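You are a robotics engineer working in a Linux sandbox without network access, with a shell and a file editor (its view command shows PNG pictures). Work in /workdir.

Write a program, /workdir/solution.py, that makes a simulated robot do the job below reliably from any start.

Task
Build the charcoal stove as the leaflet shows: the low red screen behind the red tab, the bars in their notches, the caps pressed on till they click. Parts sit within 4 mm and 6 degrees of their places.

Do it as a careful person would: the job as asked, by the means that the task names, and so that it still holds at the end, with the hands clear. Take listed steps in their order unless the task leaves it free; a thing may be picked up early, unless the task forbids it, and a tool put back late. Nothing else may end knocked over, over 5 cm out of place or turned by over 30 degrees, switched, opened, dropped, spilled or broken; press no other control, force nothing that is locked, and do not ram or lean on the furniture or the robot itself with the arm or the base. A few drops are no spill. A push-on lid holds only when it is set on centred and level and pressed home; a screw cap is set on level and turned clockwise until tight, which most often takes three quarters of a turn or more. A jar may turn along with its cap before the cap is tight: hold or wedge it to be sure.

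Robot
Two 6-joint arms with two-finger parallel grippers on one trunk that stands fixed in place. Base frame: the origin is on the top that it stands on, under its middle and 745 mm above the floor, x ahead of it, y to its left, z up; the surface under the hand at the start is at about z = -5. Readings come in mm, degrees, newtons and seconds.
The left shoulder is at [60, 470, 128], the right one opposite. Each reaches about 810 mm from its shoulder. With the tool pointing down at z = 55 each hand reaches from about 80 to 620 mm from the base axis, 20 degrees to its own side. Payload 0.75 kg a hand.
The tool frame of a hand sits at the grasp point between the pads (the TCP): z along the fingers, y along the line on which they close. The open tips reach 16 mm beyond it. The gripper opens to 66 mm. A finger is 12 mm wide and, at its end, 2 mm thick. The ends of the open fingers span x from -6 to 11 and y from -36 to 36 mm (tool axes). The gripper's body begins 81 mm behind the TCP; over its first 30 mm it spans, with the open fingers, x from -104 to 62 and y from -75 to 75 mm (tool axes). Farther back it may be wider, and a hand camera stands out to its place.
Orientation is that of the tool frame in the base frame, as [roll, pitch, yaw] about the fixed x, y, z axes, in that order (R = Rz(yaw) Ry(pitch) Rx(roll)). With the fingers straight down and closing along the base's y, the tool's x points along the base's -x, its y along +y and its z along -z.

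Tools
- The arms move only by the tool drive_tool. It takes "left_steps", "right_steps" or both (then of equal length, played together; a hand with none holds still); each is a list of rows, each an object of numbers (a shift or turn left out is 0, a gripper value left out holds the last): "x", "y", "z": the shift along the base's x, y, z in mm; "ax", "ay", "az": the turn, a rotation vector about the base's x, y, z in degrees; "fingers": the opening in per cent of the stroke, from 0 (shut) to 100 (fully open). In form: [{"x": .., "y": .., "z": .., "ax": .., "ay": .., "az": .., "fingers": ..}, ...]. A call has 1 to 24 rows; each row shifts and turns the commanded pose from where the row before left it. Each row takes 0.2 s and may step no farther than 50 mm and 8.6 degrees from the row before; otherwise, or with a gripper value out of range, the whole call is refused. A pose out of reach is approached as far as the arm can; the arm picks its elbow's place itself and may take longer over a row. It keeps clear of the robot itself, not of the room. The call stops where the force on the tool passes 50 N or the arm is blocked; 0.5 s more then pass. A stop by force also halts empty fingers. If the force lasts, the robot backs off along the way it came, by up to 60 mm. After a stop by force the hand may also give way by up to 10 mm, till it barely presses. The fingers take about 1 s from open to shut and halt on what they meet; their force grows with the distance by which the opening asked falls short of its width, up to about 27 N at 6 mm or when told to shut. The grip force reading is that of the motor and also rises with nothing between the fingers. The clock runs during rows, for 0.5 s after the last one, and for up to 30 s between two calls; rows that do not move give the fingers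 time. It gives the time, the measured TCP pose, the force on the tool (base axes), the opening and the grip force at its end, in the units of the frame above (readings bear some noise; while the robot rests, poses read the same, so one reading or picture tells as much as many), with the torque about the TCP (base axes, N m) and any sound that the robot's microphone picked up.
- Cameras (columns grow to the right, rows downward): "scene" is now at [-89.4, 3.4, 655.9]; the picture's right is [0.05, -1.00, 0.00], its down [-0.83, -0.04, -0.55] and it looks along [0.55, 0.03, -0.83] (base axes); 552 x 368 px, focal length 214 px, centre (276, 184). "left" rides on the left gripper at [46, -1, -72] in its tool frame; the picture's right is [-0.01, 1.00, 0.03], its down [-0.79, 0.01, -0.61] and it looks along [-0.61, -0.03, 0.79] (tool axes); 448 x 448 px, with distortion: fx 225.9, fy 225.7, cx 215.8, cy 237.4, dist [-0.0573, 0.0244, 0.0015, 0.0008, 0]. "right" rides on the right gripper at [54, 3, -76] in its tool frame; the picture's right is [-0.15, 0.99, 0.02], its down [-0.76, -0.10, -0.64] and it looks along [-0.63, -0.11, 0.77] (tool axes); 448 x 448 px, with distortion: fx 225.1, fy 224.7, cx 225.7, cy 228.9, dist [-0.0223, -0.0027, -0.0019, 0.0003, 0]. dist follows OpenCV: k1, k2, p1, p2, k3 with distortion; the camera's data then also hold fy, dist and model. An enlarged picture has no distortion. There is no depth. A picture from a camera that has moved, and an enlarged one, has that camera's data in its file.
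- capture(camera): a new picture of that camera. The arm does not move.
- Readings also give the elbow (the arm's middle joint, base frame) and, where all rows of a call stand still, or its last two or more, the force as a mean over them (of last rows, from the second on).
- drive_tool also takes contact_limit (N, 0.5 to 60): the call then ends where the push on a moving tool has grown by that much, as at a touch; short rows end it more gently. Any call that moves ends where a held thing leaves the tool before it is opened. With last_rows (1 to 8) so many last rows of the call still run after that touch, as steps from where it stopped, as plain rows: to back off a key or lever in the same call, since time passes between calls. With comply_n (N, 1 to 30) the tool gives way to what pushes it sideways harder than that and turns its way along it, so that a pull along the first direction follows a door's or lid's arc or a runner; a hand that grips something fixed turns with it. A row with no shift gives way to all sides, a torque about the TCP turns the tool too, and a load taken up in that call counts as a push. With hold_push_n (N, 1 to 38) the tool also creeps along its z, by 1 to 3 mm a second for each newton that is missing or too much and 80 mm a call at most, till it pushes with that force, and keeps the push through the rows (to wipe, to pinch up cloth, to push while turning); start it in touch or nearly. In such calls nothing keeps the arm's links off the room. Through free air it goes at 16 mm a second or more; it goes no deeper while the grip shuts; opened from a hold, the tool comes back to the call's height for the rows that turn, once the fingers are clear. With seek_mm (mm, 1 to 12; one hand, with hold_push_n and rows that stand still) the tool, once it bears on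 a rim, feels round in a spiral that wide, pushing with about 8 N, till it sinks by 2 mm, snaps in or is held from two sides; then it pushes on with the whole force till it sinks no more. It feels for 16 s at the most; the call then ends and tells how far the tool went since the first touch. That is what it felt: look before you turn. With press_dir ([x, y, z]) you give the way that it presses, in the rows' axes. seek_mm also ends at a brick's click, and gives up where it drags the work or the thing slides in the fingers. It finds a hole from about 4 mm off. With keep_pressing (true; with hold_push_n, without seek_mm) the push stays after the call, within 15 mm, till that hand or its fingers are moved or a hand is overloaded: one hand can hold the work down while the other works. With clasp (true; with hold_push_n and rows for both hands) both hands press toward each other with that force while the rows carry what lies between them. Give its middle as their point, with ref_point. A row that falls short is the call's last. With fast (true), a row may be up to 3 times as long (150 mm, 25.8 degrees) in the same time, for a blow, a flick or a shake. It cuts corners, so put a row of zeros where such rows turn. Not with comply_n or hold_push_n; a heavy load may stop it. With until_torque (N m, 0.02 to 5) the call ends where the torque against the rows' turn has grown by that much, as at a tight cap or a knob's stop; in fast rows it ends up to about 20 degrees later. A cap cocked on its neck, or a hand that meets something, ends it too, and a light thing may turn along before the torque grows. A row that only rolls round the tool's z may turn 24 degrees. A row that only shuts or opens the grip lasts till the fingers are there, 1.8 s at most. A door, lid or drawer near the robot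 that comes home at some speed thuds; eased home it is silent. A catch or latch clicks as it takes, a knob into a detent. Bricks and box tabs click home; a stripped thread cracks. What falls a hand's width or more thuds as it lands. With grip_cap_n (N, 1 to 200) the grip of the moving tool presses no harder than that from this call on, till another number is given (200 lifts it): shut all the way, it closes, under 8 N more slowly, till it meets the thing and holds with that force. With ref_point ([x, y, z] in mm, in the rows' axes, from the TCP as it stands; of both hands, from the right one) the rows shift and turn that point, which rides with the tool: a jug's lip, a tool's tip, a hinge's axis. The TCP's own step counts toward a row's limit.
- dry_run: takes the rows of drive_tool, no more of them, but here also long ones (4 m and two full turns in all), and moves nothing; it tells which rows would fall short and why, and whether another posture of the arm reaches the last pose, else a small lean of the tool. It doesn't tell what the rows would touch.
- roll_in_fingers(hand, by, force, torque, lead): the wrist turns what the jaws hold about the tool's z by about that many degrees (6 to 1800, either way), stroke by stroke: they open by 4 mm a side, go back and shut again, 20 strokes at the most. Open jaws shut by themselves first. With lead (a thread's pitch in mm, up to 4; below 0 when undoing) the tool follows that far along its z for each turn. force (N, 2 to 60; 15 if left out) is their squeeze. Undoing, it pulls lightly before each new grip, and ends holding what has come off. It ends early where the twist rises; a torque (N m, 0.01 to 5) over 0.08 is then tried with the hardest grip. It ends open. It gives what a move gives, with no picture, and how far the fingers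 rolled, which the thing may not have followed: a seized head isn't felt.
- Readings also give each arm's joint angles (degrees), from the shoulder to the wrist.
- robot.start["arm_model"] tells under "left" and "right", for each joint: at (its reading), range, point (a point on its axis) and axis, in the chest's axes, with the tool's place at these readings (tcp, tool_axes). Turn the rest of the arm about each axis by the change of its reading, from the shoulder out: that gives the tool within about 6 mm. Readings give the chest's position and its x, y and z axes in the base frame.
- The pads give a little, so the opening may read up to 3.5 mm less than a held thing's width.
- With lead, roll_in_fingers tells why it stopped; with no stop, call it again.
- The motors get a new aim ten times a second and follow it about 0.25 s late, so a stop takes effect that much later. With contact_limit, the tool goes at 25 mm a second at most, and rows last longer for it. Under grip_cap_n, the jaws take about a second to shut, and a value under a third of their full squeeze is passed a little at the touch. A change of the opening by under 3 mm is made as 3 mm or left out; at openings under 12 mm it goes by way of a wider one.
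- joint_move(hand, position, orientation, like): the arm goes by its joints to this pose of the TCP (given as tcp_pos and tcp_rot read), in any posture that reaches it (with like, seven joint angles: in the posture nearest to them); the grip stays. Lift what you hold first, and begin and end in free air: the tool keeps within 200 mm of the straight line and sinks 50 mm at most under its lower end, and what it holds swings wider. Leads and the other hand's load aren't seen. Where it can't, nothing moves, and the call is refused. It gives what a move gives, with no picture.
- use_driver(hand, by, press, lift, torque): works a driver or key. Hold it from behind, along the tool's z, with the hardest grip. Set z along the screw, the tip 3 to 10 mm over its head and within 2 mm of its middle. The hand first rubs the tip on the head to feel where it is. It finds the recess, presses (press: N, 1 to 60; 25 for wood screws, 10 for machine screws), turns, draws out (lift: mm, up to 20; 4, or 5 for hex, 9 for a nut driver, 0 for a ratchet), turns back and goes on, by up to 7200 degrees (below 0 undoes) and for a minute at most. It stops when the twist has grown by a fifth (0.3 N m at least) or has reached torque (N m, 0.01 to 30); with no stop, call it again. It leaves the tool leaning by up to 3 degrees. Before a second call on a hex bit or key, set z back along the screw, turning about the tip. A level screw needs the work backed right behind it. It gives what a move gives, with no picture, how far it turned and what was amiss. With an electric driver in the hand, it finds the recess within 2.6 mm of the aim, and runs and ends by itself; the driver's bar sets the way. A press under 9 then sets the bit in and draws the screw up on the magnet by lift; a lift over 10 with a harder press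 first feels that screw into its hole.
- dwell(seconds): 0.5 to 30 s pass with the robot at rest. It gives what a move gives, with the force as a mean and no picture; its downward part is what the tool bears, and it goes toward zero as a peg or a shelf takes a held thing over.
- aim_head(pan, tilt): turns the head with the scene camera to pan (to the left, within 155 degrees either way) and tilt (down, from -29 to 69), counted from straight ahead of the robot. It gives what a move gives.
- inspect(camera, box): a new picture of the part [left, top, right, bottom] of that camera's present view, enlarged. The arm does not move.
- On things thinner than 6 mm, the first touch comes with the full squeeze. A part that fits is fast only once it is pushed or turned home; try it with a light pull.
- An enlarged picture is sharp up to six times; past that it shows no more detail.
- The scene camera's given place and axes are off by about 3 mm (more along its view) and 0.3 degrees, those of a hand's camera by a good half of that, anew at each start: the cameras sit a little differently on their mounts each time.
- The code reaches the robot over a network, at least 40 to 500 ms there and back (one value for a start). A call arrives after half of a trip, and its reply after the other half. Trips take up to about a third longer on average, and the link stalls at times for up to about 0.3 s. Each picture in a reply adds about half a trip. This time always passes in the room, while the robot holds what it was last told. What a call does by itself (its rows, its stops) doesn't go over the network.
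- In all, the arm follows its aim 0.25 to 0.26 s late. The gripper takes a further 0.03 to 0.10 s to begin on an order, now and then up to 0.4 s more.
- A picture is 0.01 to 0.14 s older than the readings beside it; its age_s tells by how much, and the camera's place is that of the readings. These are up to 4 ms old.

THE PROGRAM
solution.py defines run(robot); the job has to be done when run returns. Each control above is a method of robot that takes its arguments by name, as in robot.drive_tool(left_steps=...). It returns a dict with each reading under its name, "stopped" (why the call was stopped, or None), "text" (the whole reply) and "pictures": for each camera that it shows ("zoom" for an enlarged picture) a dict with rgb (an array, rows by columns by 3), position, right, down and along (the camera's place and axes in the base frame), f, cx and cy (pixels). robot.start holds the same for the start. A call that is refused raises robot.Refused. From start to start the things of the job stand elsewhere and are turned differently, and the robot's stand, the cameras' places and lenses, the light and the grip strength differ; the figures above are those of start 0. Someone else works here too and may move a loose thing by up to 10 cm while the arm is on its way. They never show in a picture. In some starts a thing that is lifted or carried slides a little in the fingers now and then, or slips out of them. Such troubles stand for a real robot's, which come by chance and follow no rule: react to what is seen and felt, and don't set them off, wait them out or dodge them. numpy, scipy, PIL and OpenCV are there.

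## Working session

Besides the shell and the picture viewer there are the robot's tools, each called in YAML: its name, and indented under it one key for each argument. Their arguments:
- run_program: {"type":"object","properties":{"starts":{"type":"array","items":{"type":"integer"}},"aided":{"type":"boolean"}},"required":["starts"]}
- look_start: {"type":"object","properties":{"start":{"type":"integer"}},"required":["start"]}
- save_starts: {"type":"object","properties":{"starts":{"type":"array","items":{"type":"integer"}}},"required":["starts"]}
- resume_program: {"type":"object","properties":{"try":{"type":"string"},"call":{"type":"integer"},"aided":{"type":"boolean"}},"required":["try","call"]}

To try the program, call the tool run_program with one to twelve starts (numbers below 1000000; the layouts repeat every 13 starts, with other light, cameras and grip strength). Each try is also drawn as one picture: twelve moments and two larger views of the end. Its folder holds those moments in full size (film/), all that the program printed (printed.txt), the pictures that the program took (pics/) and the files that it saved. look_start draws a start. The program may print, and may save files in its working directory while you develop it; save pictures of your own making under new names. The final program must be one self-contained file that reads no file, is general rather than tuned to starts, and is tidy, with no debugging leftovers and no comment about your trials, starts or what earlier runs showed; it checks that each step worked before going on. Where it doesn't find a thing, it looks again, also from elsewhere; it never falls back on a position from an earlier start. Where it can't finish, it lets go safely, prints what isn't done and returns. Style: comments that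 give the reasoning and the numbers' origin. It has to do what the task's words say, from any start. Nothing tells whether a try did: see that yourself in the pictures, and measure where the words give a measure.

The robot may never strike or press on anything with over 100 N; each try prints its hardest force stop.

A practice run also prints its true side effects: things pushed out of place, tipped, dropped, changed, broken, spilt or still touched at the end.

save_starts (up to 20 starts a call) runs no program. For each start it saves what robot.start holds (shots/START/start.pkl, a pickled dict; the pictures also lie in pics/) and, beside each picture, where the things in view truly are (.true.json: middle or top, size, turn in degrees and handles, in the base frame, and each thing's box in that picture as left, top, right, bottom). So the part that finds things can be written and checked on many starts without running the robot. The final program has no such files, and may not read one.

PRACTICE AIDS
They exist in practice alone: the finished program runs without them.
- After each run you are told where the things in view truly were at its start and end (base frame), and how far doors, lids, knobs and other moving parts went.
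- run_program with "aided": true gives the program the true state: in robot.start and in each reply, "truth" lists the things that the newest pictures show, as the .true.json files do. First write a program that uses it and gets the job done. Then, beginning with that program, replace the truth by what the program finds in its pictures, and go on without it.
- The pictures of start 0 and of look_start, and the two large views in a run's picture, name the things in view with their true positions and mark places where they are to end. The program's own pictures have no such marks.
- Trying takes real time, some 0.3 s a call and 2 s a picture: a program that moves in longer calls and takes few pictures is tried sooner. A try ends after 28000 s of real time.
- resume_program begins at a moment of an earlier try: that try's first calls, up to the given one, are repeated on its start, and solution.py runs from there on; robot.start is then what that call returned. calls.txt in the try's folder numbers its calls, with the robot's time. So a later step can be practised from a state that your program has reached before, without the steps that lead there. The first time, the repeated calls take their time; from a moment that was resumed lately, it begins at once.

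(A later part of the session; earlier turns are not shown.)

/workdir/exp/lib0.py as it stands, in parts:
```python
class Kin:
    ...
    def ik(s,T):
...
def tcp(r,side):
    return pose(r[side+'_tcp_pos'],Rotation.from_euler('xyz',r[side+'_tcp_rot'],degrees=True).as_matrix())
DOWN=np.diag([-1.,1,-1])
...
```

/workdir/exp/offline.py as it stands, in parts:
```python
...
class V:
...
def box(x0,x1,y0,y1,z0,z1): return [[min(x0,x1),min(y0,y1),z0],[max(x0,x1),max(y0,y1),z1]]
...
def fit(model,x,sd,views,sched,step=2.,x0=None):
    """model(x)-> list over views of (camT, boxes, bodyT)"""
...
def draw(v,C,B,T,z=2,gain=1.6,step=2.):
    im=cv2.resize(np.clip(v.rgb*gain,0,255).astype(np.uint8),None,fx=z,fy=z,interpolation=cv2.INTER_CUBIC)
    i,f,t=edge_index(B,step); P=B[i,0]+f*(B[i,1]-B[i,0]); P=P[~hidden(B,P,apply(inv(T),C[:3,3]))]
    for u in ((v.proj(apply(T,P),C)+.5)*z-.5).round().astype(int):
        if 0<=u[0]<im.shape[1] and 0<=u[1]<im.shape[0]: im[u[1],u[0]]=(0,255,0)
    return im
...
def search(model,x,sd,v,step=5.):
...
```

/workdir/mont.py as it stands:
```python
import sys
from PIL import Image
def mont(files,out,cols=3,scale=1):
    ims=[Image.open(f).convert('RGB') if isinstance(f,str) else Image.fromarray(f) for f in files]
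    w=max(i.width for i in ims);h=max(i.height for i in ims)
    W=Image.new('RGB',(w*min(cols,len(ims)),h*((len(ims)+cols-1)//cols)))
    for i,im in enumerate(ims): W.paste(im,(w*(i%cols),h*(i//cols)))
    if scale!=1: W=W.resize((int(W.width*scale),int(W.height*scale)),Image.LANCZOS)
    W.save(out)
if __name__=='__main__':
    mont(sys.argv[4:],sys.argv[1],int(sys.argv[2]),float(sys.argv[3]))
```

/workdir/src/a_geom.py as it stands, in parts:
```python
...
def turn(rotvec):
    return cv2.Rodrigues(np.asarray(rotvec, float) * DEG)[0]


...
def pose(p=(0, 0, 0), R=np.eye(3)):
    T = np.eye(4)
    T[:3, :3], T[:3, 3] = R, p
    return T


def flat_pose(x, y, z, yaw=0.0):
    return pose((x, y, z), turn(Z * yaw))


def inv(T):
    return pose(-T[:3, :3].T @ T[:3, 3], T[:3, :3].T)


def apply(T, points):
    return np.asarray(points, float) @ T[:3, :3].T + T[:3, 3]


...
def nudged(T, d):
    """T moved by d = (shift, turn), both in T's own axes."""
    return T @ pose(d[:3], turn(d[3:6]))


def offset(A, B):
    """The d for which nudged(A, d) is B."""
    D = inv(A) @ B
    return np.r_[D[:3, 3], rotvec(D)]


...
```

run_program:
  starts: [0]
  aided: true

```text
start 0: the program ran to its end; ended at 82 s after 84 calls; force stops 0; side effects: none; picture: runs/005_start0/film.png
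truly, at the start (base frame, mm): coal grate middle [310.0, 311.0, 15.0], turned 82.0 degrees; coal grate middle [321.0, 451.0, 15.0], turned 56.0 degrees; low screen middle [478.0, 376.0, 34.0], turned 86.0 degrees; notched screen middle [516.0, 374.0, 57.0], turned -94.0 degrees; notched screen middle [600.0, 367.0, 57.0], turned -94.0 degrees; tall screen middle [558.0, 370.0, 57.0], turned -94.0 degrees; grooved post middle [388.0, -165.0, 72.0], turned 81.0 degrees; grooved post middle [377.0, -229.0, 72.0], turned 81.0 degrees; grooved post middle [367.0, -293.0, 72.0], turned 81.0 degrees; grooved post middle [357.0, -357.0, 72.0], turned -6.0 degrees; pot bar middle [127.0, -221.0, 20.0], turned 81.0 degrees; pot bar middle [170.0, -224.0, 20.0], turned 76.0 degrees; pot bar middle [225.0, -231.0, 20.0], turned 80.0 degrees; post cap middle [313.0, -172.0, 14.0], turned -133.0 degrees; post cap middle [295.0, -235.0, 14.0], turned -114.0 degrees; post cap middle [297.0, -282.0, 14.0], turned 138.0 degrees
truly, at the end (base frame, mm): coal grate middle [310.0, 311.0, 15.0], turned 82.0 degrees; coal grate middle [321.0, 451.0, 15.0], turned 56.0 degrees; low screen middle [478.0, 376.0, 34.0], turned 86.0 degrees; notched screen middle [516.0, 374.0, 57.0], turned -94.0 degrees; notched screen middle [600.0, 367.0, 57.0], turned -94.0 degrees; tall screen middle [558.0, 370.0, 57.0], turned -94.0 degrees; grooved post middle [388.0, -165.0, 72.0], turned 81.0 degrees; grooved post middle [377.0, -229.0, 72.0], turned 81.0 degrees; grooved post middle [367.0, -293.0, 72.0], turned 81.0 degrees; grooved post middle [357.0, -357.0, 72.0], turned -6.0 degrees; pot bar middle [127.0, -221.0, 20.0], turned 81.0 degrees; pot bar middle [170.0, -224.0, 20.0], turned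 76.0 degrees; pot bar middle [225.0, -231.0, 20.0], turned 80.0 degrees; post cap middle [313.0, -172.0, 14.0], turned -133.0 degrees; post cap middle [295.0, -235.0, 14.0], turned -114.0 degrees; post cap middle [297.0, -282.0, 14.0], turned 138.0 degrees
```

```bash
cd /workdir; D=$(ls -d runs/* | tail -1); python3 mont.py m1.png 9 0.4 $(ls $D/pics/*zoom.png | tail -n +7)
```

```text
(no output)
```

View /workdir/m1.png

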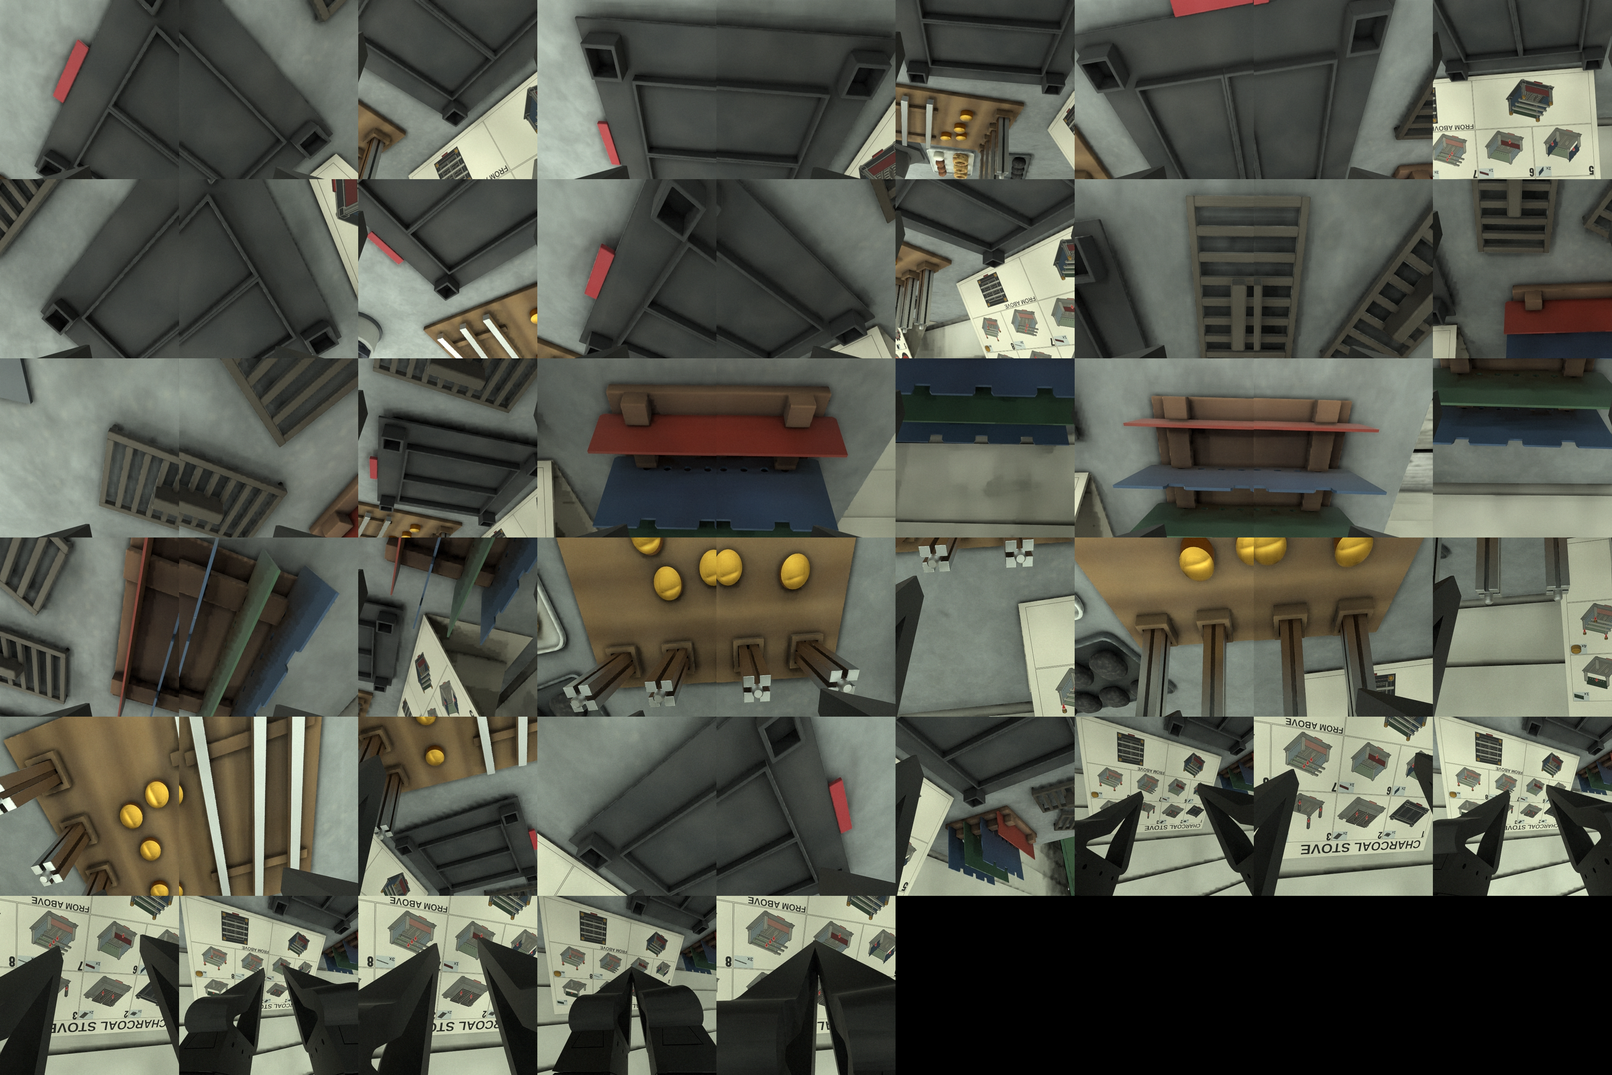

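```bash
cd /workdir; cat >> exp/offline.py <<'E'
def mosaic(ps,f=630):
    N=int(448*f/225); c=N/2; rgb=np.zeros((N,N,3),np.uint8); free=np.zeros((N,N),bool)
    for p in ps[::-1]:
        k=f/p['f']; M=np.array([[k,0,c-.5-k*(p['cx']-.5)],[0,k,c-.5-k*(p['cy']-.5)]])
        im=cv2.warpAffine(p['rgb'],M,(N,N),flags=cv2.INTER_CUBIC,borderMode=cv2.BORDER_REPLICATE); m=cv2.warpAffine(np.ones((448,448),np.uint8),M,(N,N),flags=cv2.INTER_NEAREST)
        rgb[m>0]=im[m>0]; free&=cv2.dilate(m,np.ones((7,7)))==0; free|=cv2.erode(m,np.ones((7,7)))>0
    ys,xs=np.nonzero(free); y0,y1,x0,x1=ys.min(),ys.max(),xs.min(),xs.max()
    v=V(dict(p,rgb=rgb[y0:y1,x0:x1],f=f,cx=c-x0,cy=c-y0)); v.free=free[y0:y1,x0:x1]; return v
def load5():
    D=pickle.load(open('/workdir/runs/005_start0/data.pkl','rb')); data=D['data']
    SC=[V(d['pic']) for d in data if d['tag']=='scene']; G={}
    for g in sorted({d['grp'] for d in data}):
        ds=[d for d in data if d['grp']==g]
        if ds[0]['tag'] not in('scene','fingers'):
            v=mosaic([d['pic'] for d in ds]); v.read=ds[0]['read']; v.cam=ds[0]['cam']; G.setdefault(ds[0]['tag'],[]).append(v)
    return D,SC,G
K=1.045
SCH=[(8,(4,3,2)),(5,(2,1.3,.8)),(3,(.8,.6))]
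def measure(shape,names,g0,sg,TB,views,out,nsearch=1,zoom=1.,gain=1.6,show=None,sd=(5,5,5,2.5,2.5,2.5)):
    g0=np.array(g0,float); B=shape(g0)*K; sd=np.array(sd); n=len(g0)
    for j,v in enumerate(views):
        m=lambda x:[(nudged(v.T,x),B,TB)]
        s=sd if j>=nsearch else np.array([3,3,3,.3,.3,.3])
        x=search(m,np.zeros(6),s,v); x,q,e=fit(m,x,s*3,[v],SCH); v.T=nudged(v.T,x); print(j,x,round(q,2))
    def m(x):
        B=shape(x[:n])*K; return [(nudged(v.T,x[n+6*k:n+6+6*k]),B,TB) for k,v in enumerate(views)]
    x,q,e=fit(m,np.r_[g0,np.zeros(6*len(views))],np.r_[np.ones(n)*sg,np.tile([3,3,3,1,1,1],len(views))],views,[(5,(2,1.5,1))]*3+[(3,(1,.8,.6))]*3)
    print(round(q,2),{k:round(a,2) for k,a in zip(names,x.tolist())}); M=m(x)
    for k,v in enumerate(views): v.T=M[k][0]; print(offset(v.T0,v.T))
    mont([draw(views[k],*M[k],z=zoom,gain=gain) for k in show or range(len(views))],out,2)
    return x[:n]
E
cat > exp/t3.py <<'E'
exec(open('/workdir/exp/offline.py').read())
D,SC,G=load5()
names='plate thick pitch sout sin sh rx ry rw rh mid tabw tab0 tab1 tabz0 tabz1'.split()
g0=np.array([122,3,100,13.7,10.7,22,82,84,2.5,11,2.7,30,122,134,-3,3.])
def base(g):
    pl,th,p,so,si,sh,rx,ry,rw,rh,mid,tw,t0,t1,z0,z1=g
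    B=[box(-pl,pl,-pl,pl,-th,0),box(-t0,-t1,-tw,tw,z0,z1),box(-rx,rx,-mid,mid,0,rh)]
    for a in(-1,1):
        B+=[box(a*rx,a*(rx-rw),-ry,ry,0,rh),box(-rx,rx,a*ry,a*(ry-rw),0,rh)]
        for b in (-1,1):
            for c in(-1,1):
                B+=[box(a*p+c*si,a*p+c*so,b*p-so,b*p+so,0,sh),box(a*p-so,a*p+so,b*p+c*si,b*p+c*so,0,sh)]
    return np.array(B)
sg=np.ones(16); sg[2]=.001
measure(base,names,g0,sg,flat_pose(348.8,81.9,7,-1.93),[SC[0]]+G['base'],'/workdir/m1.png',show=[2,5],gain=2.2)
E
time python3 exp/t3.py
```

```text
0 [ 3.3   3.17  6.06  0.2  -0.3   0.2 ] 0.79
1 [-1.57 -5.41  7.01  1.02  2.23 -0.08] 0.73
2 [-0.86 -6.3   4.55  1.76  0.47 -1.21] 0.66
3 [-0.81 -9.08  5.75 -1.19  1.92  0.73] 0.69
4 [ 3.32 -4.25  5.41  1.11 -0.13 -2.28] 0.72
5 [ -2.09 -10.98   4.24   1.25   1.22   0.65] 0.68
6 [-6.11 -9.68  0.82  0.66  3.27 -2.2 ] 0.74
0.81 {'plate': 121.88, 'thick': 0.16, 'pitch': 100.0, 'sout': 13.19, 'sin': 10.34, 'sh': 22.39, 'rx': 81.71, 'ry': 83.5, 'rw': 2.94, 'rh': 12.43, 'mid': 3.05, 'tabw': 29.79, 'tab0': 122.17, 'tab1': 133.8, 'tabz0': -2.94, 'tabz1': 2.19}
[ 0.71  2.88  6.74  0.21 -0.11  0.14]
[-0.81 -3.61  7.83  1.3   2.13 -0.16]
[-0.5  -5.96  5.19  1.76  0.46 -1.27]
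[-1.25 -8.47  7.2  -1.15  1.96  0.85]
[ 2.05 -2.89  6.6   1.34  0.08 -2.2 ]
[-0.41 -8.96  4.28  1.44  1.07  0.34]
[-5.36 -8.25  1.77  0.82  3.18 -2.17]
real	0m9.097s
user	0m13.293s
sys	0m0.828s
```

View /workdir/m1.png

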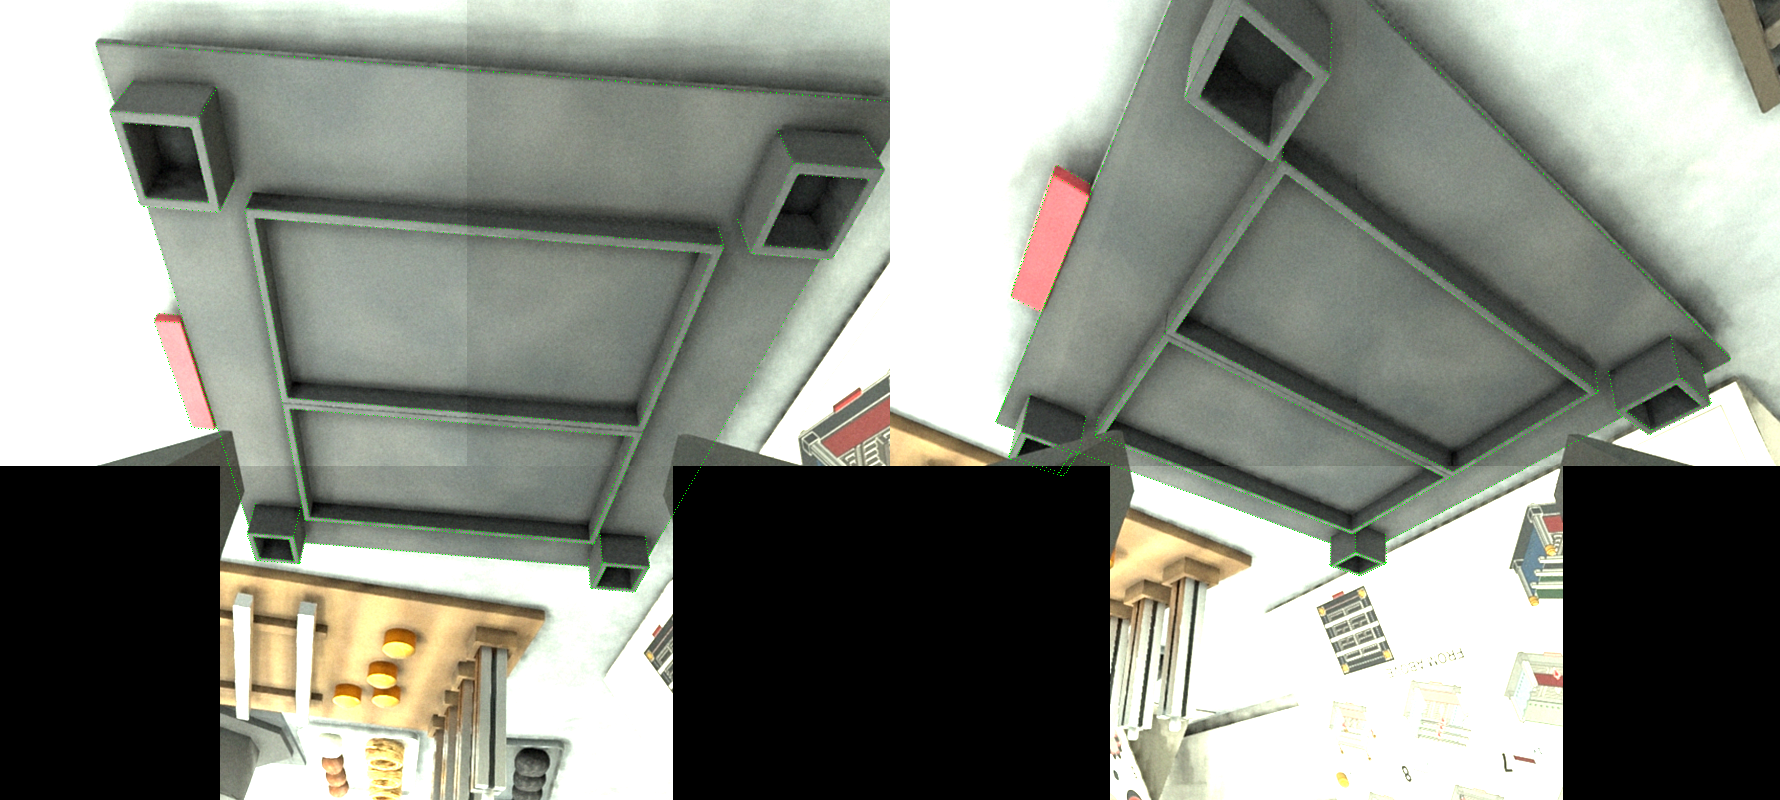

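```bash
cd /workdir; cat > exp/t4.py <<'E'
exec(open('/workdir/exp/offline.py').read())
D,SC,G=load5()
names='L W rail z0 z1 bw bx hx hy hz'.split()
def grate(g):
    L,W,r,z0,z1,bw,bx,hx,hy,hz=g
    B=[box(-hx,hx,-hy,hy,z1,hz)]+[box(-L,L,a*W,a*(W-r),z0,z1) for a in(-1,1)]+[box(x-bw,x+bw,-W+r,W-r,z0,z1) for x in np.linspace(-bx,bx,10)]
    return np.array(B)
sg=np.ones(10); sg[[0,9]]=.001
measure(grate,names,[77.5,37.5,6,10,16,3,74.5,28,5,38],sg,flat_pose(310,311,-4.9,-8),[SC[1]]+G['grate'],'/workdir/m1.png',show=[1,2],gain=2.2,zoom=.9)
names='h g top pin pz z0 sp ho hi hz x1 x2 x3 x4 y1 y2 y3 y4'.split()
def posts(g):
    h,gr,top,pin,pz,z0,sp,ho,hi,hz=g[:10]; B=[]
    for k in range(4):
        y0=sp*(k-1.5); y=y0+g[14+k]; x=g[10+k]
        for a in(-1,1):
            B+=[box(a*hi,a*ho,y0-ho,y0+ho,0,hz),box(-ho,ho,y0+a*hi,y0+a*ho,0,hz)]
            for b in(-1,1): B.append(box(x+a*gr,x+a*h,y+b*gr,y+b*h,z0,top))
    return np.array(B)
sg=np.ones(18); sg[6]=.001
measure(posts,names,[10,2,120,4,128,0,62,15,11,16]+[0]*8,sg,flat_pose(372.2,-261,5.6,-9.2),[SC[4]]+G['board'],'/workdir/m2.png',show=[1,3],gain=1.3,zoom=1)
pickle.dump([v.T for v in [SC[4]]+G['board']],open('/workdir/exp/cb.pkl','wb'))
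mont(['/workdir/m1.png','/workdir/m2.png'],'/workdir/m1.png',1)
E
time python3 exp/t4.py
```

```text
0 [ 2.18 -1.13  5.84  0.33 -0.39  0.08] 0.79
1 [ 1.93 -0.3   3.5   0.23  2.24  0.18] 0.77
2 [ 1.13 -2.2   1.05  1.18  0.26 -1.7 ] 0.75
0.81 {'L': 77.5, 'W': 37.38, 'rail': 5.75, 'z0': 11.47, 'z1': 18.5, 'bw': 2.93, 'bx': 74.66, 'hx': 26.93, 'hy': 6.09, 'hz': 38.0}
[ 1.73 -4.18  1.41  0.23 -0.3   0.01]
[0.96 0.49 1.1  0.03 2.42 0.28]
[ 0.38  0.46 -0.28  1.32  0.38 -1.63]
0 [-3.97  1.99  4.79  0.64  0.12  0.05] 0.76
1 [-4.68  1.67  0.07  1.04  3.1  -3.06] 0.7
2 [-6.12 -0.66  4.06  0.32  1.77 -3.6 ] 0.72
3 [-4.08 -1.29  0.68  0.02  4.02 -2.36] 0.72
0.78 {'h': 9.86, 'g': 1.98, 'top': 118.46, 'pin': 4.0, 'pz': 128.0, 'z0': -1.26, 'sp': 62.0, 'ho': 16.1, 'hi': 11.28, 'hz': 13.28, 'x1': -0.18, 'x2': 0.0, 'x3': -0.04, 'x4': -0.01, 'y1': -0.23, 'y2': 0.08, 'y3': 0.02, 'y4': -0.01}
[-1.09 -3.81  3.78  0.12 -0.15  0.19]
[-4.31  1.64  2.39  1.41  3.03 -3.02]
[-5.54 -0.58  4.99  0.82  1.63 -3.66]
[-4.19 -0.69  1.76  0.29  4.05 -2.11]
real	0m10.641s
user	0m15.079s
sys	0m0.877s
```

View /workdir/m1.png

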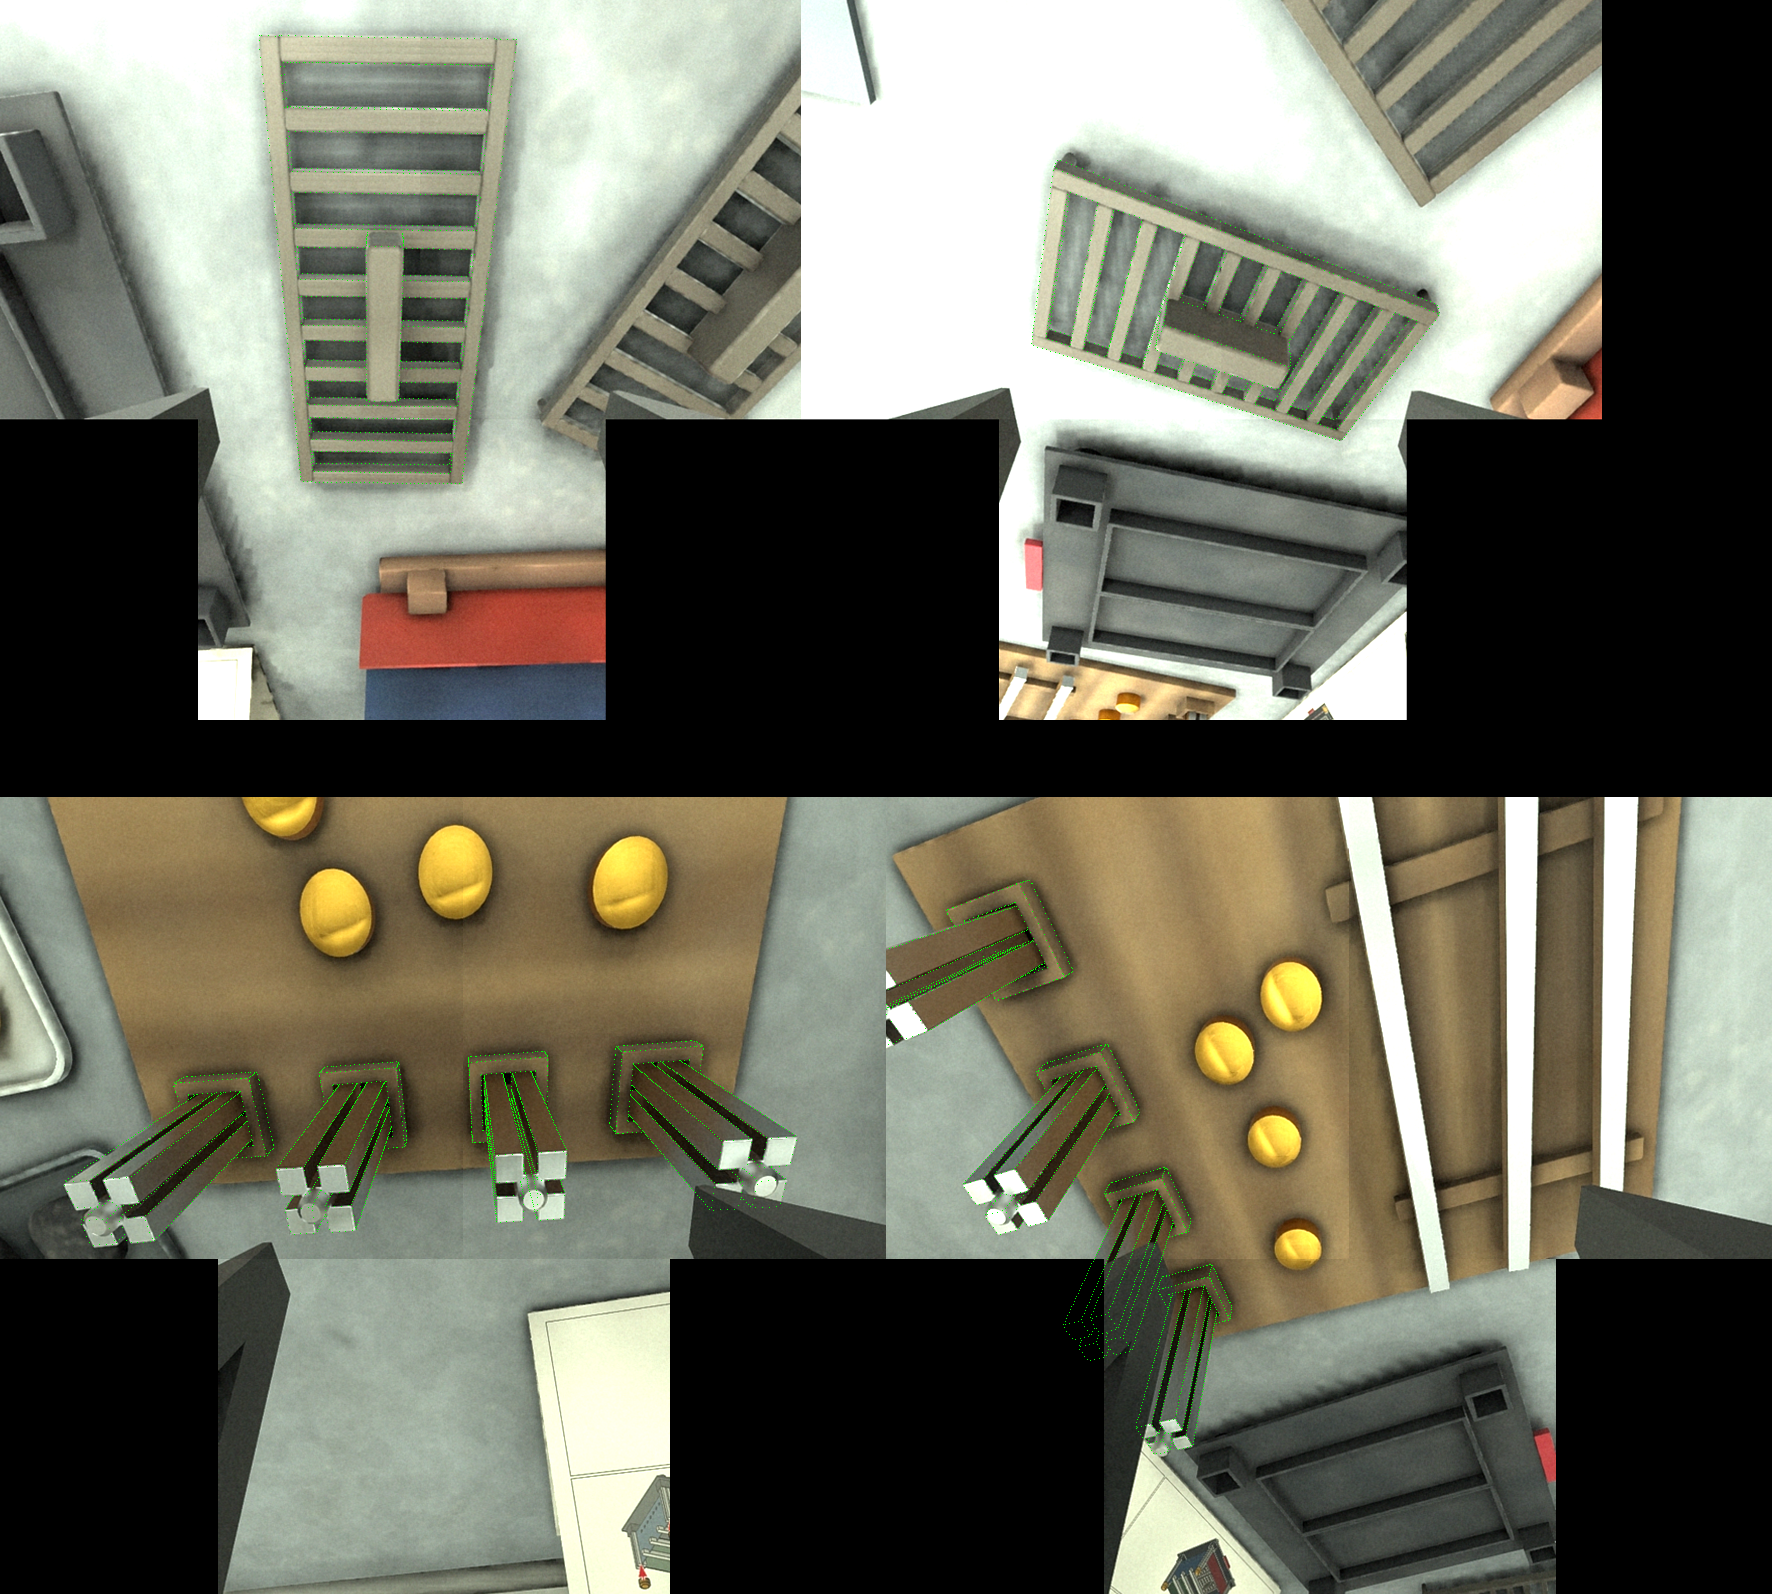

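```bash
cd /workdir
cat > exp/t5.py <<'E'
exec(open('/workdir/exp/offline.py').read())
from scipy.optimize import least_squares
import os
def base(g):
    pl,th,p,so,si,sh,rx,ry,rw,rh,mid,tw,t0,t1,z0,z1=g
    B=[box(-pl,pl,-pl,pl,-th,0),box(-t0,-t1,-tw,tw,z0,z1),box(-rx,rx,-mid,mid,0,rh)]
    for a in(-1,1):
        B+=[box(a*rx,a*(rx-rw),-ry,ry,0,rh),box(-rx,rx,a*ry,a*(ry-rw),0,rh)]
        for b in (-1,1):
            for c in(-1,1):
                B+=[box(a*p+c*si,a*p+c*so,b*p-so,b*p+so,0,sh),box(a*p-so,a*p+so,b*p+c*si,b*p+c*so,0,sh)]
    return np.array(B)
B=base([122,1,100,13.25,10.35,22,81.7,83.5,3,12,3,30,122,134,-3,2])*K; TB=flat_pose(348.8,81.9,7,-1.93)
if not os.path.exists('/workdir/exp/obs.pkl'):
    D=pickle.load(open('/workdir/runs/004_start0/data.pkl','rb')); data=D['data']
    VV=[V(d['pic']) for d in data]
    ids=[i for i,d in enumerate(data) if d['cam']=='left' and 'dist' in d['pic'] and i<36]
    m=np.max([cv2.blur(VV[i].rgb.mean(2),(3,3)) for i in ids],0)<70
    m=cv2.morphologyEx(m.astype(np.uint8),cv2.MORPH_OPEN,np.ones((7,7)))
    for i in ids: VV[i].free=cv2.dilate(m,np.ones((9,9)))==0; VV[i].read=data[i]['read']
    views=VV[2:20]+load5()[2]['base'][:5]; obs=[]
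    sd=np.array([3,3,3,2,2,2])
    for v in views:
        m=lambda x:[(nudged(v.T0,x),B,TB)]
        x=search(m,[0,-5,6,0,1,0],sd,v); x,q,e=fit(m,x,sd*3,[v],[(4,(1.5,1)),(3,(1,.7)),(3,(.7,.5))]); obs.append((v.read,v.T0,nudged(v.T0,x),q))
    pickle.dump((D['start'],obs),open('/workdir/exp/obs.pkl','wb'))
start,obs=pickle.load(open('/workdir/exp/obs.pkl','rb')); kin=Kin(start,'left')
def fk(q):
    s=kin; R1=turn(Z*s.sign*q[0]); e=s.shoulder+R1@turn(Y*(q[1]+s.crook))@Z*s.upper; R3=R1@turn(Y*(q[1]+q[2])); w=e+R3[:,2]*s.fore
    R4=R3@turn(Z*s.sign*q[3]); R=R4@turn(Y*q[4])@turn(Z*s.sign*q[5])
    return pose(w+R[:,2]*s.hand,R),[s.shoulder,s.shoulder,e,w,w,w],[Z*s.sign,R1[:,1],R1[:,1],R3[:,2]*s.sign,R4[:,1],R[:,2]*s.sign]
def tau(q):
    T,P,A=fk(q); M=[(1,.8,(P[1]*.3+P[2]*.7)),(2,.75,P[2]*.45+P[3]*.55),(5,.9,apply(T,[-10,0,-115]))]
    return np.array([sum(np.cross(c-P[j],-Z*m*9.81e-3)@A[j] for l,m,c in M if l>=j) for j in range(6)])
Q=[kin.ik(tcp(o[0],'left')) for o in obs]; TA=[tau(q) for q in Q]
for o,q,t in zip(obs,Q,TA):
    E=inv(tcp(o[0],'left'))@o[1]; print(q.round(),t,kin.ik(o[2]@inv(E))-q,round(o[3],2))
pts=np.array([[a,b,c] for a in(-100,100) for b in(-100,100) for c in (0,)])
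for use in ([1,0,0],[1,1,0],[1,0,1],[1,1,1]):
    def f(x,pr=1):
        r=[]
        for o,q,t in zip(obs,Q,TA):
            E=inv(tcp(o[0],'left'))@o[1]
            C=nudged(fk(q+x[:6]+use[1]*x[6:12]*t+use[2]*x[12:18]*np.tanh(t/.02))[0]@E,x[18:24])
            a=apply(inv(C)@TB@flat_pose(*x[24:28]),pts*(1+x[28]/100)); b=apply(inv(o[2])@TB,pts)
            r.append(((a[:,:2]/a[:,2:]-b[:,:2]/b[:,2:])*b[:,2:]).ravel())
        return np.r_[np.concatenate(r),x/np.r_[[2]*6,[1]*6,[1]*6,2,2,2,.2,.2,.2,10,10,10,1,2]*.5] if pr else np.array(r)
    x=least_squares(f,np.zeros(29)).x; print(use,'rms',f(x,0).std(),'\n',x[:6],x[6:12],x[12:18],'\n',x[18:24],x[24:],'\n',np.sqrt((f(x,0)**2).mean(1)))
E
time python3 exp/t5.py
```

```text
[57.  8. 90.  1. 91.  2.] [ 0.    5.96  3.82 -0.01 -0.02  0.  ] [ 0.47  0.85  0.79 -1.65 -0.46  1.87] 0.73
[ 56.  30.  55.   2. 118.   2.] [ 0.    7.97  3.64 -0.02 -0.21  0.  ] [ 0.42  1.15 -0.16 -1.6   0.34  1.7 ] 0.78
[ 57.   0. 106.   1.  72.   1.] [ 0.    5.15  3.81 -0.01  0.11  0.  ] [ 0.51  0.73  1.91 -1.7  -2.3   2.16] 0.64
[ 57. -16. 130.  -0.  49.   3.] [0.   3.25 3.82 0.   0.3  0.  ] [ 0.43  1.02  0.78 -1.89 -0.44  2.16] 0.72
[ 43.   3. 100.   3.  77. -47.] [ 0.    5.44  3.84 -0.1   0.07  0.  ] [ 0.33  1.14  0.24 -1.26 -0.09  1.59] 0.72
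[ 43.  17.  78.  -2.  87. -77.] [ 0.    7.    3.84 -0.06 -0.01  0.  ] [ 0.45  1.04  0.06 -1.33  0.18  1.8 ] 0.72
[  47.   29.   57.   -7.   94. -103.] [ 0.    8.15  3.83  0.01 -0.02  0.  ] [ 0.43  1.36 -0.63 -1.36  0.7   1.76] 0.75
[  52.   35.   47.  -10.   93. -129.] [0.   8.62 3.84 0.06 0.02 0.  ] [ 0.5   1.89 -1.63 -1.48  1.4   1.64] 0.75
[ 58.  30.  57. -20. 106. -65.] [ 0.    8.06  3.73  0.17 -0.12  0.  ] [ 0.38  1.26 -0.28 -1.44  0.44  1.73] 0.77
[57.  9. 89.  1. 91.  1.] [ 0.    6.08  3.8  -0.01 -0.03  0.  ] [ 0.45  0.81  0.84 -1.59 -0.48  1.91] 0.74
[ 74.   1. 105.  -6.  70.  56.] [ 0.    5.26  3.81  0.14  0.1  -0.  ] [ 0.64  1.32  0.52 -2.21 -0.04  2.42] 0.71
[66. 16. 79.  7. 89. 65.] [ 0.    6.84  3.85 -0.01 -0.    0.  ] [ 0.68  1.06  0.48 -2.06 -0.04  2.02] 0.72
[66. 25. 68.  7. 87. 95.] [ 0.    7.77  3.85 -0.   -0.01 -0.  ] [ 0.68  1.44 -0.15 -2.1   0.47  2.12] 0.75
[ 62.  32.  52.   9.  90. 123.] [ 0.    8.38  3.87 -0.05  0.03  0.  ] [ 0.69  1.71 -0.85 -2.06  1.02  1.98] 0.74
[ 56.  24.  66.  12.  73. 144.] [ 0.    7.81  4.01 -0.1   0.14 -0.  ] [ 0.63  1.24 -0.18 -1.88  0.55  1.99] 0.75
[ 52.  32.  51.  23. 113.  59.] [ 0.    8.24  3.67 -0.21 -0.14  0.  ] [ 0.58  1.06 -0.13 -1.82  0.35  1.77] 0.79
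[56.  9. 89.  1. 91.  1.] [ 0.    6.07  3.8  -0.01 -0.03  0.  ] [ 0.48  0.96  0.62 -1.64 -0.32  1.95] 0.73
[ 60.  -2. 119.   4.  71.  19.] [ 0.    4.48  3.43 -0.01 -0.02  0.  ] [ 0.36  1.21  0.65 -1.77 -0.55  1.92] 0.7
[53. 12. 72.  1. 95. -2.] [ 0.    6.51  3.94 -0.02  0.11  0.  ] [ 0.41  0.85  0.63 -1.54 -0.17  1.64] 0.76
[ 31.  -2.  99.  21.  74. -63.] [ 0.    5.02  4.   -0.32  0.14  0.  ] [ 0.7   0.9   0.53 -1.38 -0.38  1.8 ] 0.76
[ 77.  -0.  96. -21.  76.  71.] [0.   5.24 3.98 0.33 0.12 0.  ] [ 0.49  1.18  0.75 -2.03  0.01  2.2 ] 0.75
[ 45.  29.  45.   3. 108. -89.] [ 0.    7.95  3.68 -0.12 -0.02  0.  ] [ 0.56  1.08 -0.13 -1.37  0.34  1.85] 0.77
[ 50. -28. 130.   5.  46.  -8.] [ 0.    2.38  4.24 -0.05  0.46  0.  ] [ 0.8   1.24  0.92 -2.1  -0.87  2.39] 0.76
[1, 0, 0] rms 0.46846413309742424 
 [ 0.23  0.12  0.86 -1.21  0.57  1.63] [-0.  0. -0.  0.  0.  0.] [-0. -0.  0. -0. -0.  0.] 
 [-0.01 -0.69  0.   -0.3   0.14  0.11] [-3.38  3.7   4.23  0.08 -0.11] 
 [0.25 0.15 1.12 0.57 0.49 0.26 0.35 0.4  0.33 0.31 0.56 0.4  0.45 0.44 0.45 0.29 0.3  0.59 0.33 0.5  0.56 0.29 0.47]
[1, 1, 0] rms 0.4565735455252797 
 [ 0.21  0.3   1.26 -1.21  0.56  1.6 ] [-0.   -0.02 -0.12 -0.18 -0.13 -0.06] [ 0.  0. -0. -0. -0.  0.] 
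 [ 0.01 -0.49 -1.42 -0.32  0.15  0.11] [-2.99  3.5   4.54  0.07  0.27] 
 [0.24 0.16 1.12 0.59 0.47 0.26 0.39 0.39 0.33 0.32 0.52 0.37 0.44 0.4  0.41 0.31 0.3  0.52 0.3  0.51 0.45 0.31 0.5 ]
[1, 0, 1] rms 0.45741348518189445 
 [ 0.21  0.08  0.69 -1.21  0.6   1.62] [ 0. -0.  0.  0.  0.  0.] [-0.    0.02  0.17 -0.01 -0.03 -0.22] 
 [ 0.03 -0.46 -0.6  -0.31  0.15  0.12] [-3.39  3.93  4.87  0.07 -0.06] 
 [0.23 0.15 1.07 0.55 0.37 0.29 0.4  0.41 0.31 0.27 0.58 0.4  0.44 0.47 0.45 0.32 0.28 0.57 0.41 0.46 0.54 0.24 0.49]
[1, 1, 1] rms 0.44673509283329466 
 [ 0.2   0.19  1.09 -1.22  0.59  1.59] [-0.   -0.01 -0.14 -0.06  0.03 -0.  ] [-0.    0.05  0.27 -0.02 -0.03 -0.25] 
 [ 0.07 -0.49 -1.6  -0.34  0.15  0.12] [-3.    3.75  4.75  0.05  0.29] 
 [0.23 0.15 1.09 0.55 0.34 0.29 0.41 0.4  0.31 0.28 0.54 0.36 0.44 0.43 0.43 0.33 0.29 0.52 0.34 0.47 0.47 0.29 0.47]
real	0m12.693s
user	0m19.353s
sys	0m0.583s
```

```bash
cd /workdir; cat > exp/e3.py <<'E'
import pickle
def run(robot):
    rng=np.random.default_rng(1); log=[]
    for P,tilt in (([300,200,200],0),([380,60,230],-35),([250,380,180],0),([420,200,240],-15)):
        cmd={}
        for side,sg in (('left',1),('right',-1)):
            T=pose([P[0],sg*(P[1]+60),P[2]+40],turn(Z*-sg*20)@turn(Y*tilt)@DOWN); cmd[side]=T
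            r=robot.joint_move(hand=side,position=T[:3,3].tolist(),orientation=Rotation.from_matrix(T[:3,:3]).as_euler('xyz',degrees=True).tolist())
        home=np.zeros(6)
        for i in range(45):
            d=rng.normal(size=6)*[1,1,1,.25,.25,.25]*rng.choice([.5,1,2,4,10]) if i else np.zeros(6)
            d-=home*.15; home+=d
            row=dict(zip(['x','y','z','ax','ay','az'],map(float,d/2))); rows=[row]*2+[dict(x=0)]*3
            r=robot.drive_tool(left_steps=rows,right_steps=rows)
            for s in cmd: cmd[s]=pose(cmd[s][:3,3]+d[:3],turn(d[3:])@cmd[s][:3,:3])
            log.append((i,dict(cmd),r))
    pickle.dump((robot.start,log),open('data.pkl','wb'))
E
cat src/a_geom.py exp/lib0.py exp/e3.py > solution.py
```

```text
(no output)
```

run_program:
  starts: [0,1]
  aided: true

```text
start 0: the program ran to its end; ended at 302 s after 188 calls; force stops 0; side effects: none; picture: runs/006_start0/film.png
truly, at the start (base frame, mm): coal grate middle [310.0, 311.0, 15.0], turned 82.0 degrees; coal grate middle [321.0, 451.0, 15.0], turned 56.0 degrees; low screen middle [478.0, 376.0, 34.0], turned 86.0 degrees; notched screen middle [516.0, 374.0, 57.0], turned -94.0 degrees; notched screen middle [600.0, 367.0, 57.0], turned -94.0 degrees; tall screen middle [558.0, 370.0, 57.0], turned -94.0 degrees; grooved post middle [388.0, -165.0, 72.0], turned 81.0 degrees; grooved post middle [377.0, -229.0, 72.0], turned 81.0 degrees; grooved post middle [367.0, -293.0, 72.0], turned 81.0 degrees; grooved post middle [357.0, -357.0, 72.0], turned -6.0 degrees; pot bar middle [127.0, -221.0, 20.0], turned 81.0 degrees; pot bar middle [170.0, -224.0, 20.0], turned 76.0 degrees; pot bar middle [225.0, -231.0, 20.0], turned 80.0 degrees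; post cap middle [313.0, -172.0, 14.0], turned -133.0 degrees; post cap middle [295.0, -235.0, 14.0], turned -114.0 degrees; post cap middle [297.0, -282.0, 14.0], turned 138.0 degrees
truly, at the end (base frame, mm): coal grate middle [310.0, 311.0, 15.0], turned 82.0 degrees; coal grate middle [321.0, 451.0, 15.0], turned 56.0 degrees; low screen middle [478.0, 376.0, 34.0], turned 86.0 degrees; notched screen middle [516.0, 374.0, 57.0], turned -94.0 degrees; notched screen middle [600.0, 367.0, 57.0], turned -94.0 degrees; tall screen middle [558.0, 370.0, 57.0], turned -94.0 degrees; grooved post middle [388.0, -165.0, 72.0], turned 81.0 degrees; grooved post middle [377.0, -229.0, 72.0], turned 81.0 degrees; grooved post middle [367.0, -293.0, 72.0], turned 81.0 degrees; grooved post middle [357.0, -357.0, 72.0], turned -6.0 degrees; pot bar middle [127.0, -221.0, 20.0], turned 81.0 degrees; pot bar middle [170.0, -224.0, 20.0], turned 76.0 degrees; pot bar middle [225.0, -231.0, 20.0], turned 80.0 degrees; post cap middle [313.0, -172.0, 14.0], turned -133.0 degrees; post cap middle [295.0, -235.0, 14.0], turned -114.0 degrees; post cap middle [297.0, -282.0, 14.0], turned 138.0 degrees

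start 1: the program ran to its end; ended at 314 s after 188 calls; force stops 0; side effects: none; picture: runs/006_start1/film.png
truly, at the start (base frame, mm): coal grate middle [151.0, 332.0, 13.0], turned 96.0 degrees; coal grate middle [280.0, 465.0, 13.0], turned -96.0 degrees; low screen middle [433.0, 465.0, 31.0], turned 73.0 degrees; notched screen middle [547.0, 431.0, 54.0], turned -107.0 degrees; notched screen middle [508.0, 442.0, 54.0], turned -107.0 degrees; tall screen middle [469.0, 454.0, 54.0], turned -107.0 degrees; grooved post middle [377.0, -118.0, 69.0], turned 86.0 degrees; grooved post middle [373.0, -181.0, 69.0], turned 85.0 degrees; grooved post middle [369.0, -244.0, 69.0], turned 86.0 degrees; grooved post middle [365.0, -307.0, 69.0], turned 86.0 degrees; pot bar middle [130.0, -197.0, 18.0], turned 86.0 degrees; pot bar middle [176.0, -200.0, 18.0], turned 96.0 degrees; pot bar middle [235.0, -197.0, 18.0], turned 90.0 degrees; post cap middle [268.0, -139.0, 12.0], turned 48.0 degrees; post cap middle [299.0, -194.0, 12.0], turned 38.0 degrees; post cap middle [277.0, -243.0, 12.0], turned 47.0 degrees
truly, at the end (base frame, mm): coal grate middle [151.0, 332.0, 13.0], turned 96.0 degrees; coal grate middle [280.0, 465.0, 13.0], turned -96.0 degrees; low screen middle [433.0, 465.0, 31.0], turned 73.0 degrees; notched screen middle [547.0, 431.0, 54.0], turned -107.0 degrees; notched screen middle [508.0, 442.0, 54.0], turned -107.0 degrees; tall screen middle [469.0, 454.0, 54.0], turned -107.0 degrees; grooved post middle [377.0, -118.0, 69.0], turned 86.0 degrees; grooved post middle [373.0, -181.0, 69.0], turned 85.0 degrees; grooved post middle [369.0, -244.0, 69.0], turned 86.0 degrees; grooved post middle [365.0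, -307.0, 69.0], turned 86.0 degrees; pot bar middle [130.0, -197.0, 18.0], turned 86.0 degrees; pot bar middle [176.0, -200.0, 18.0], turned 96.0 degrees; pot bar middle [235.0, -197.0, 18.0], turned 90.0 degrees; post cap middle [268.0, -139.0, 12.0], turned 48.0 degrees; post cap middle [299.0, -194.0, 12.0], turned 38.0 degrees; post cap middle [277.0, -243.0, 12.0], turned 47.0 degrees
```

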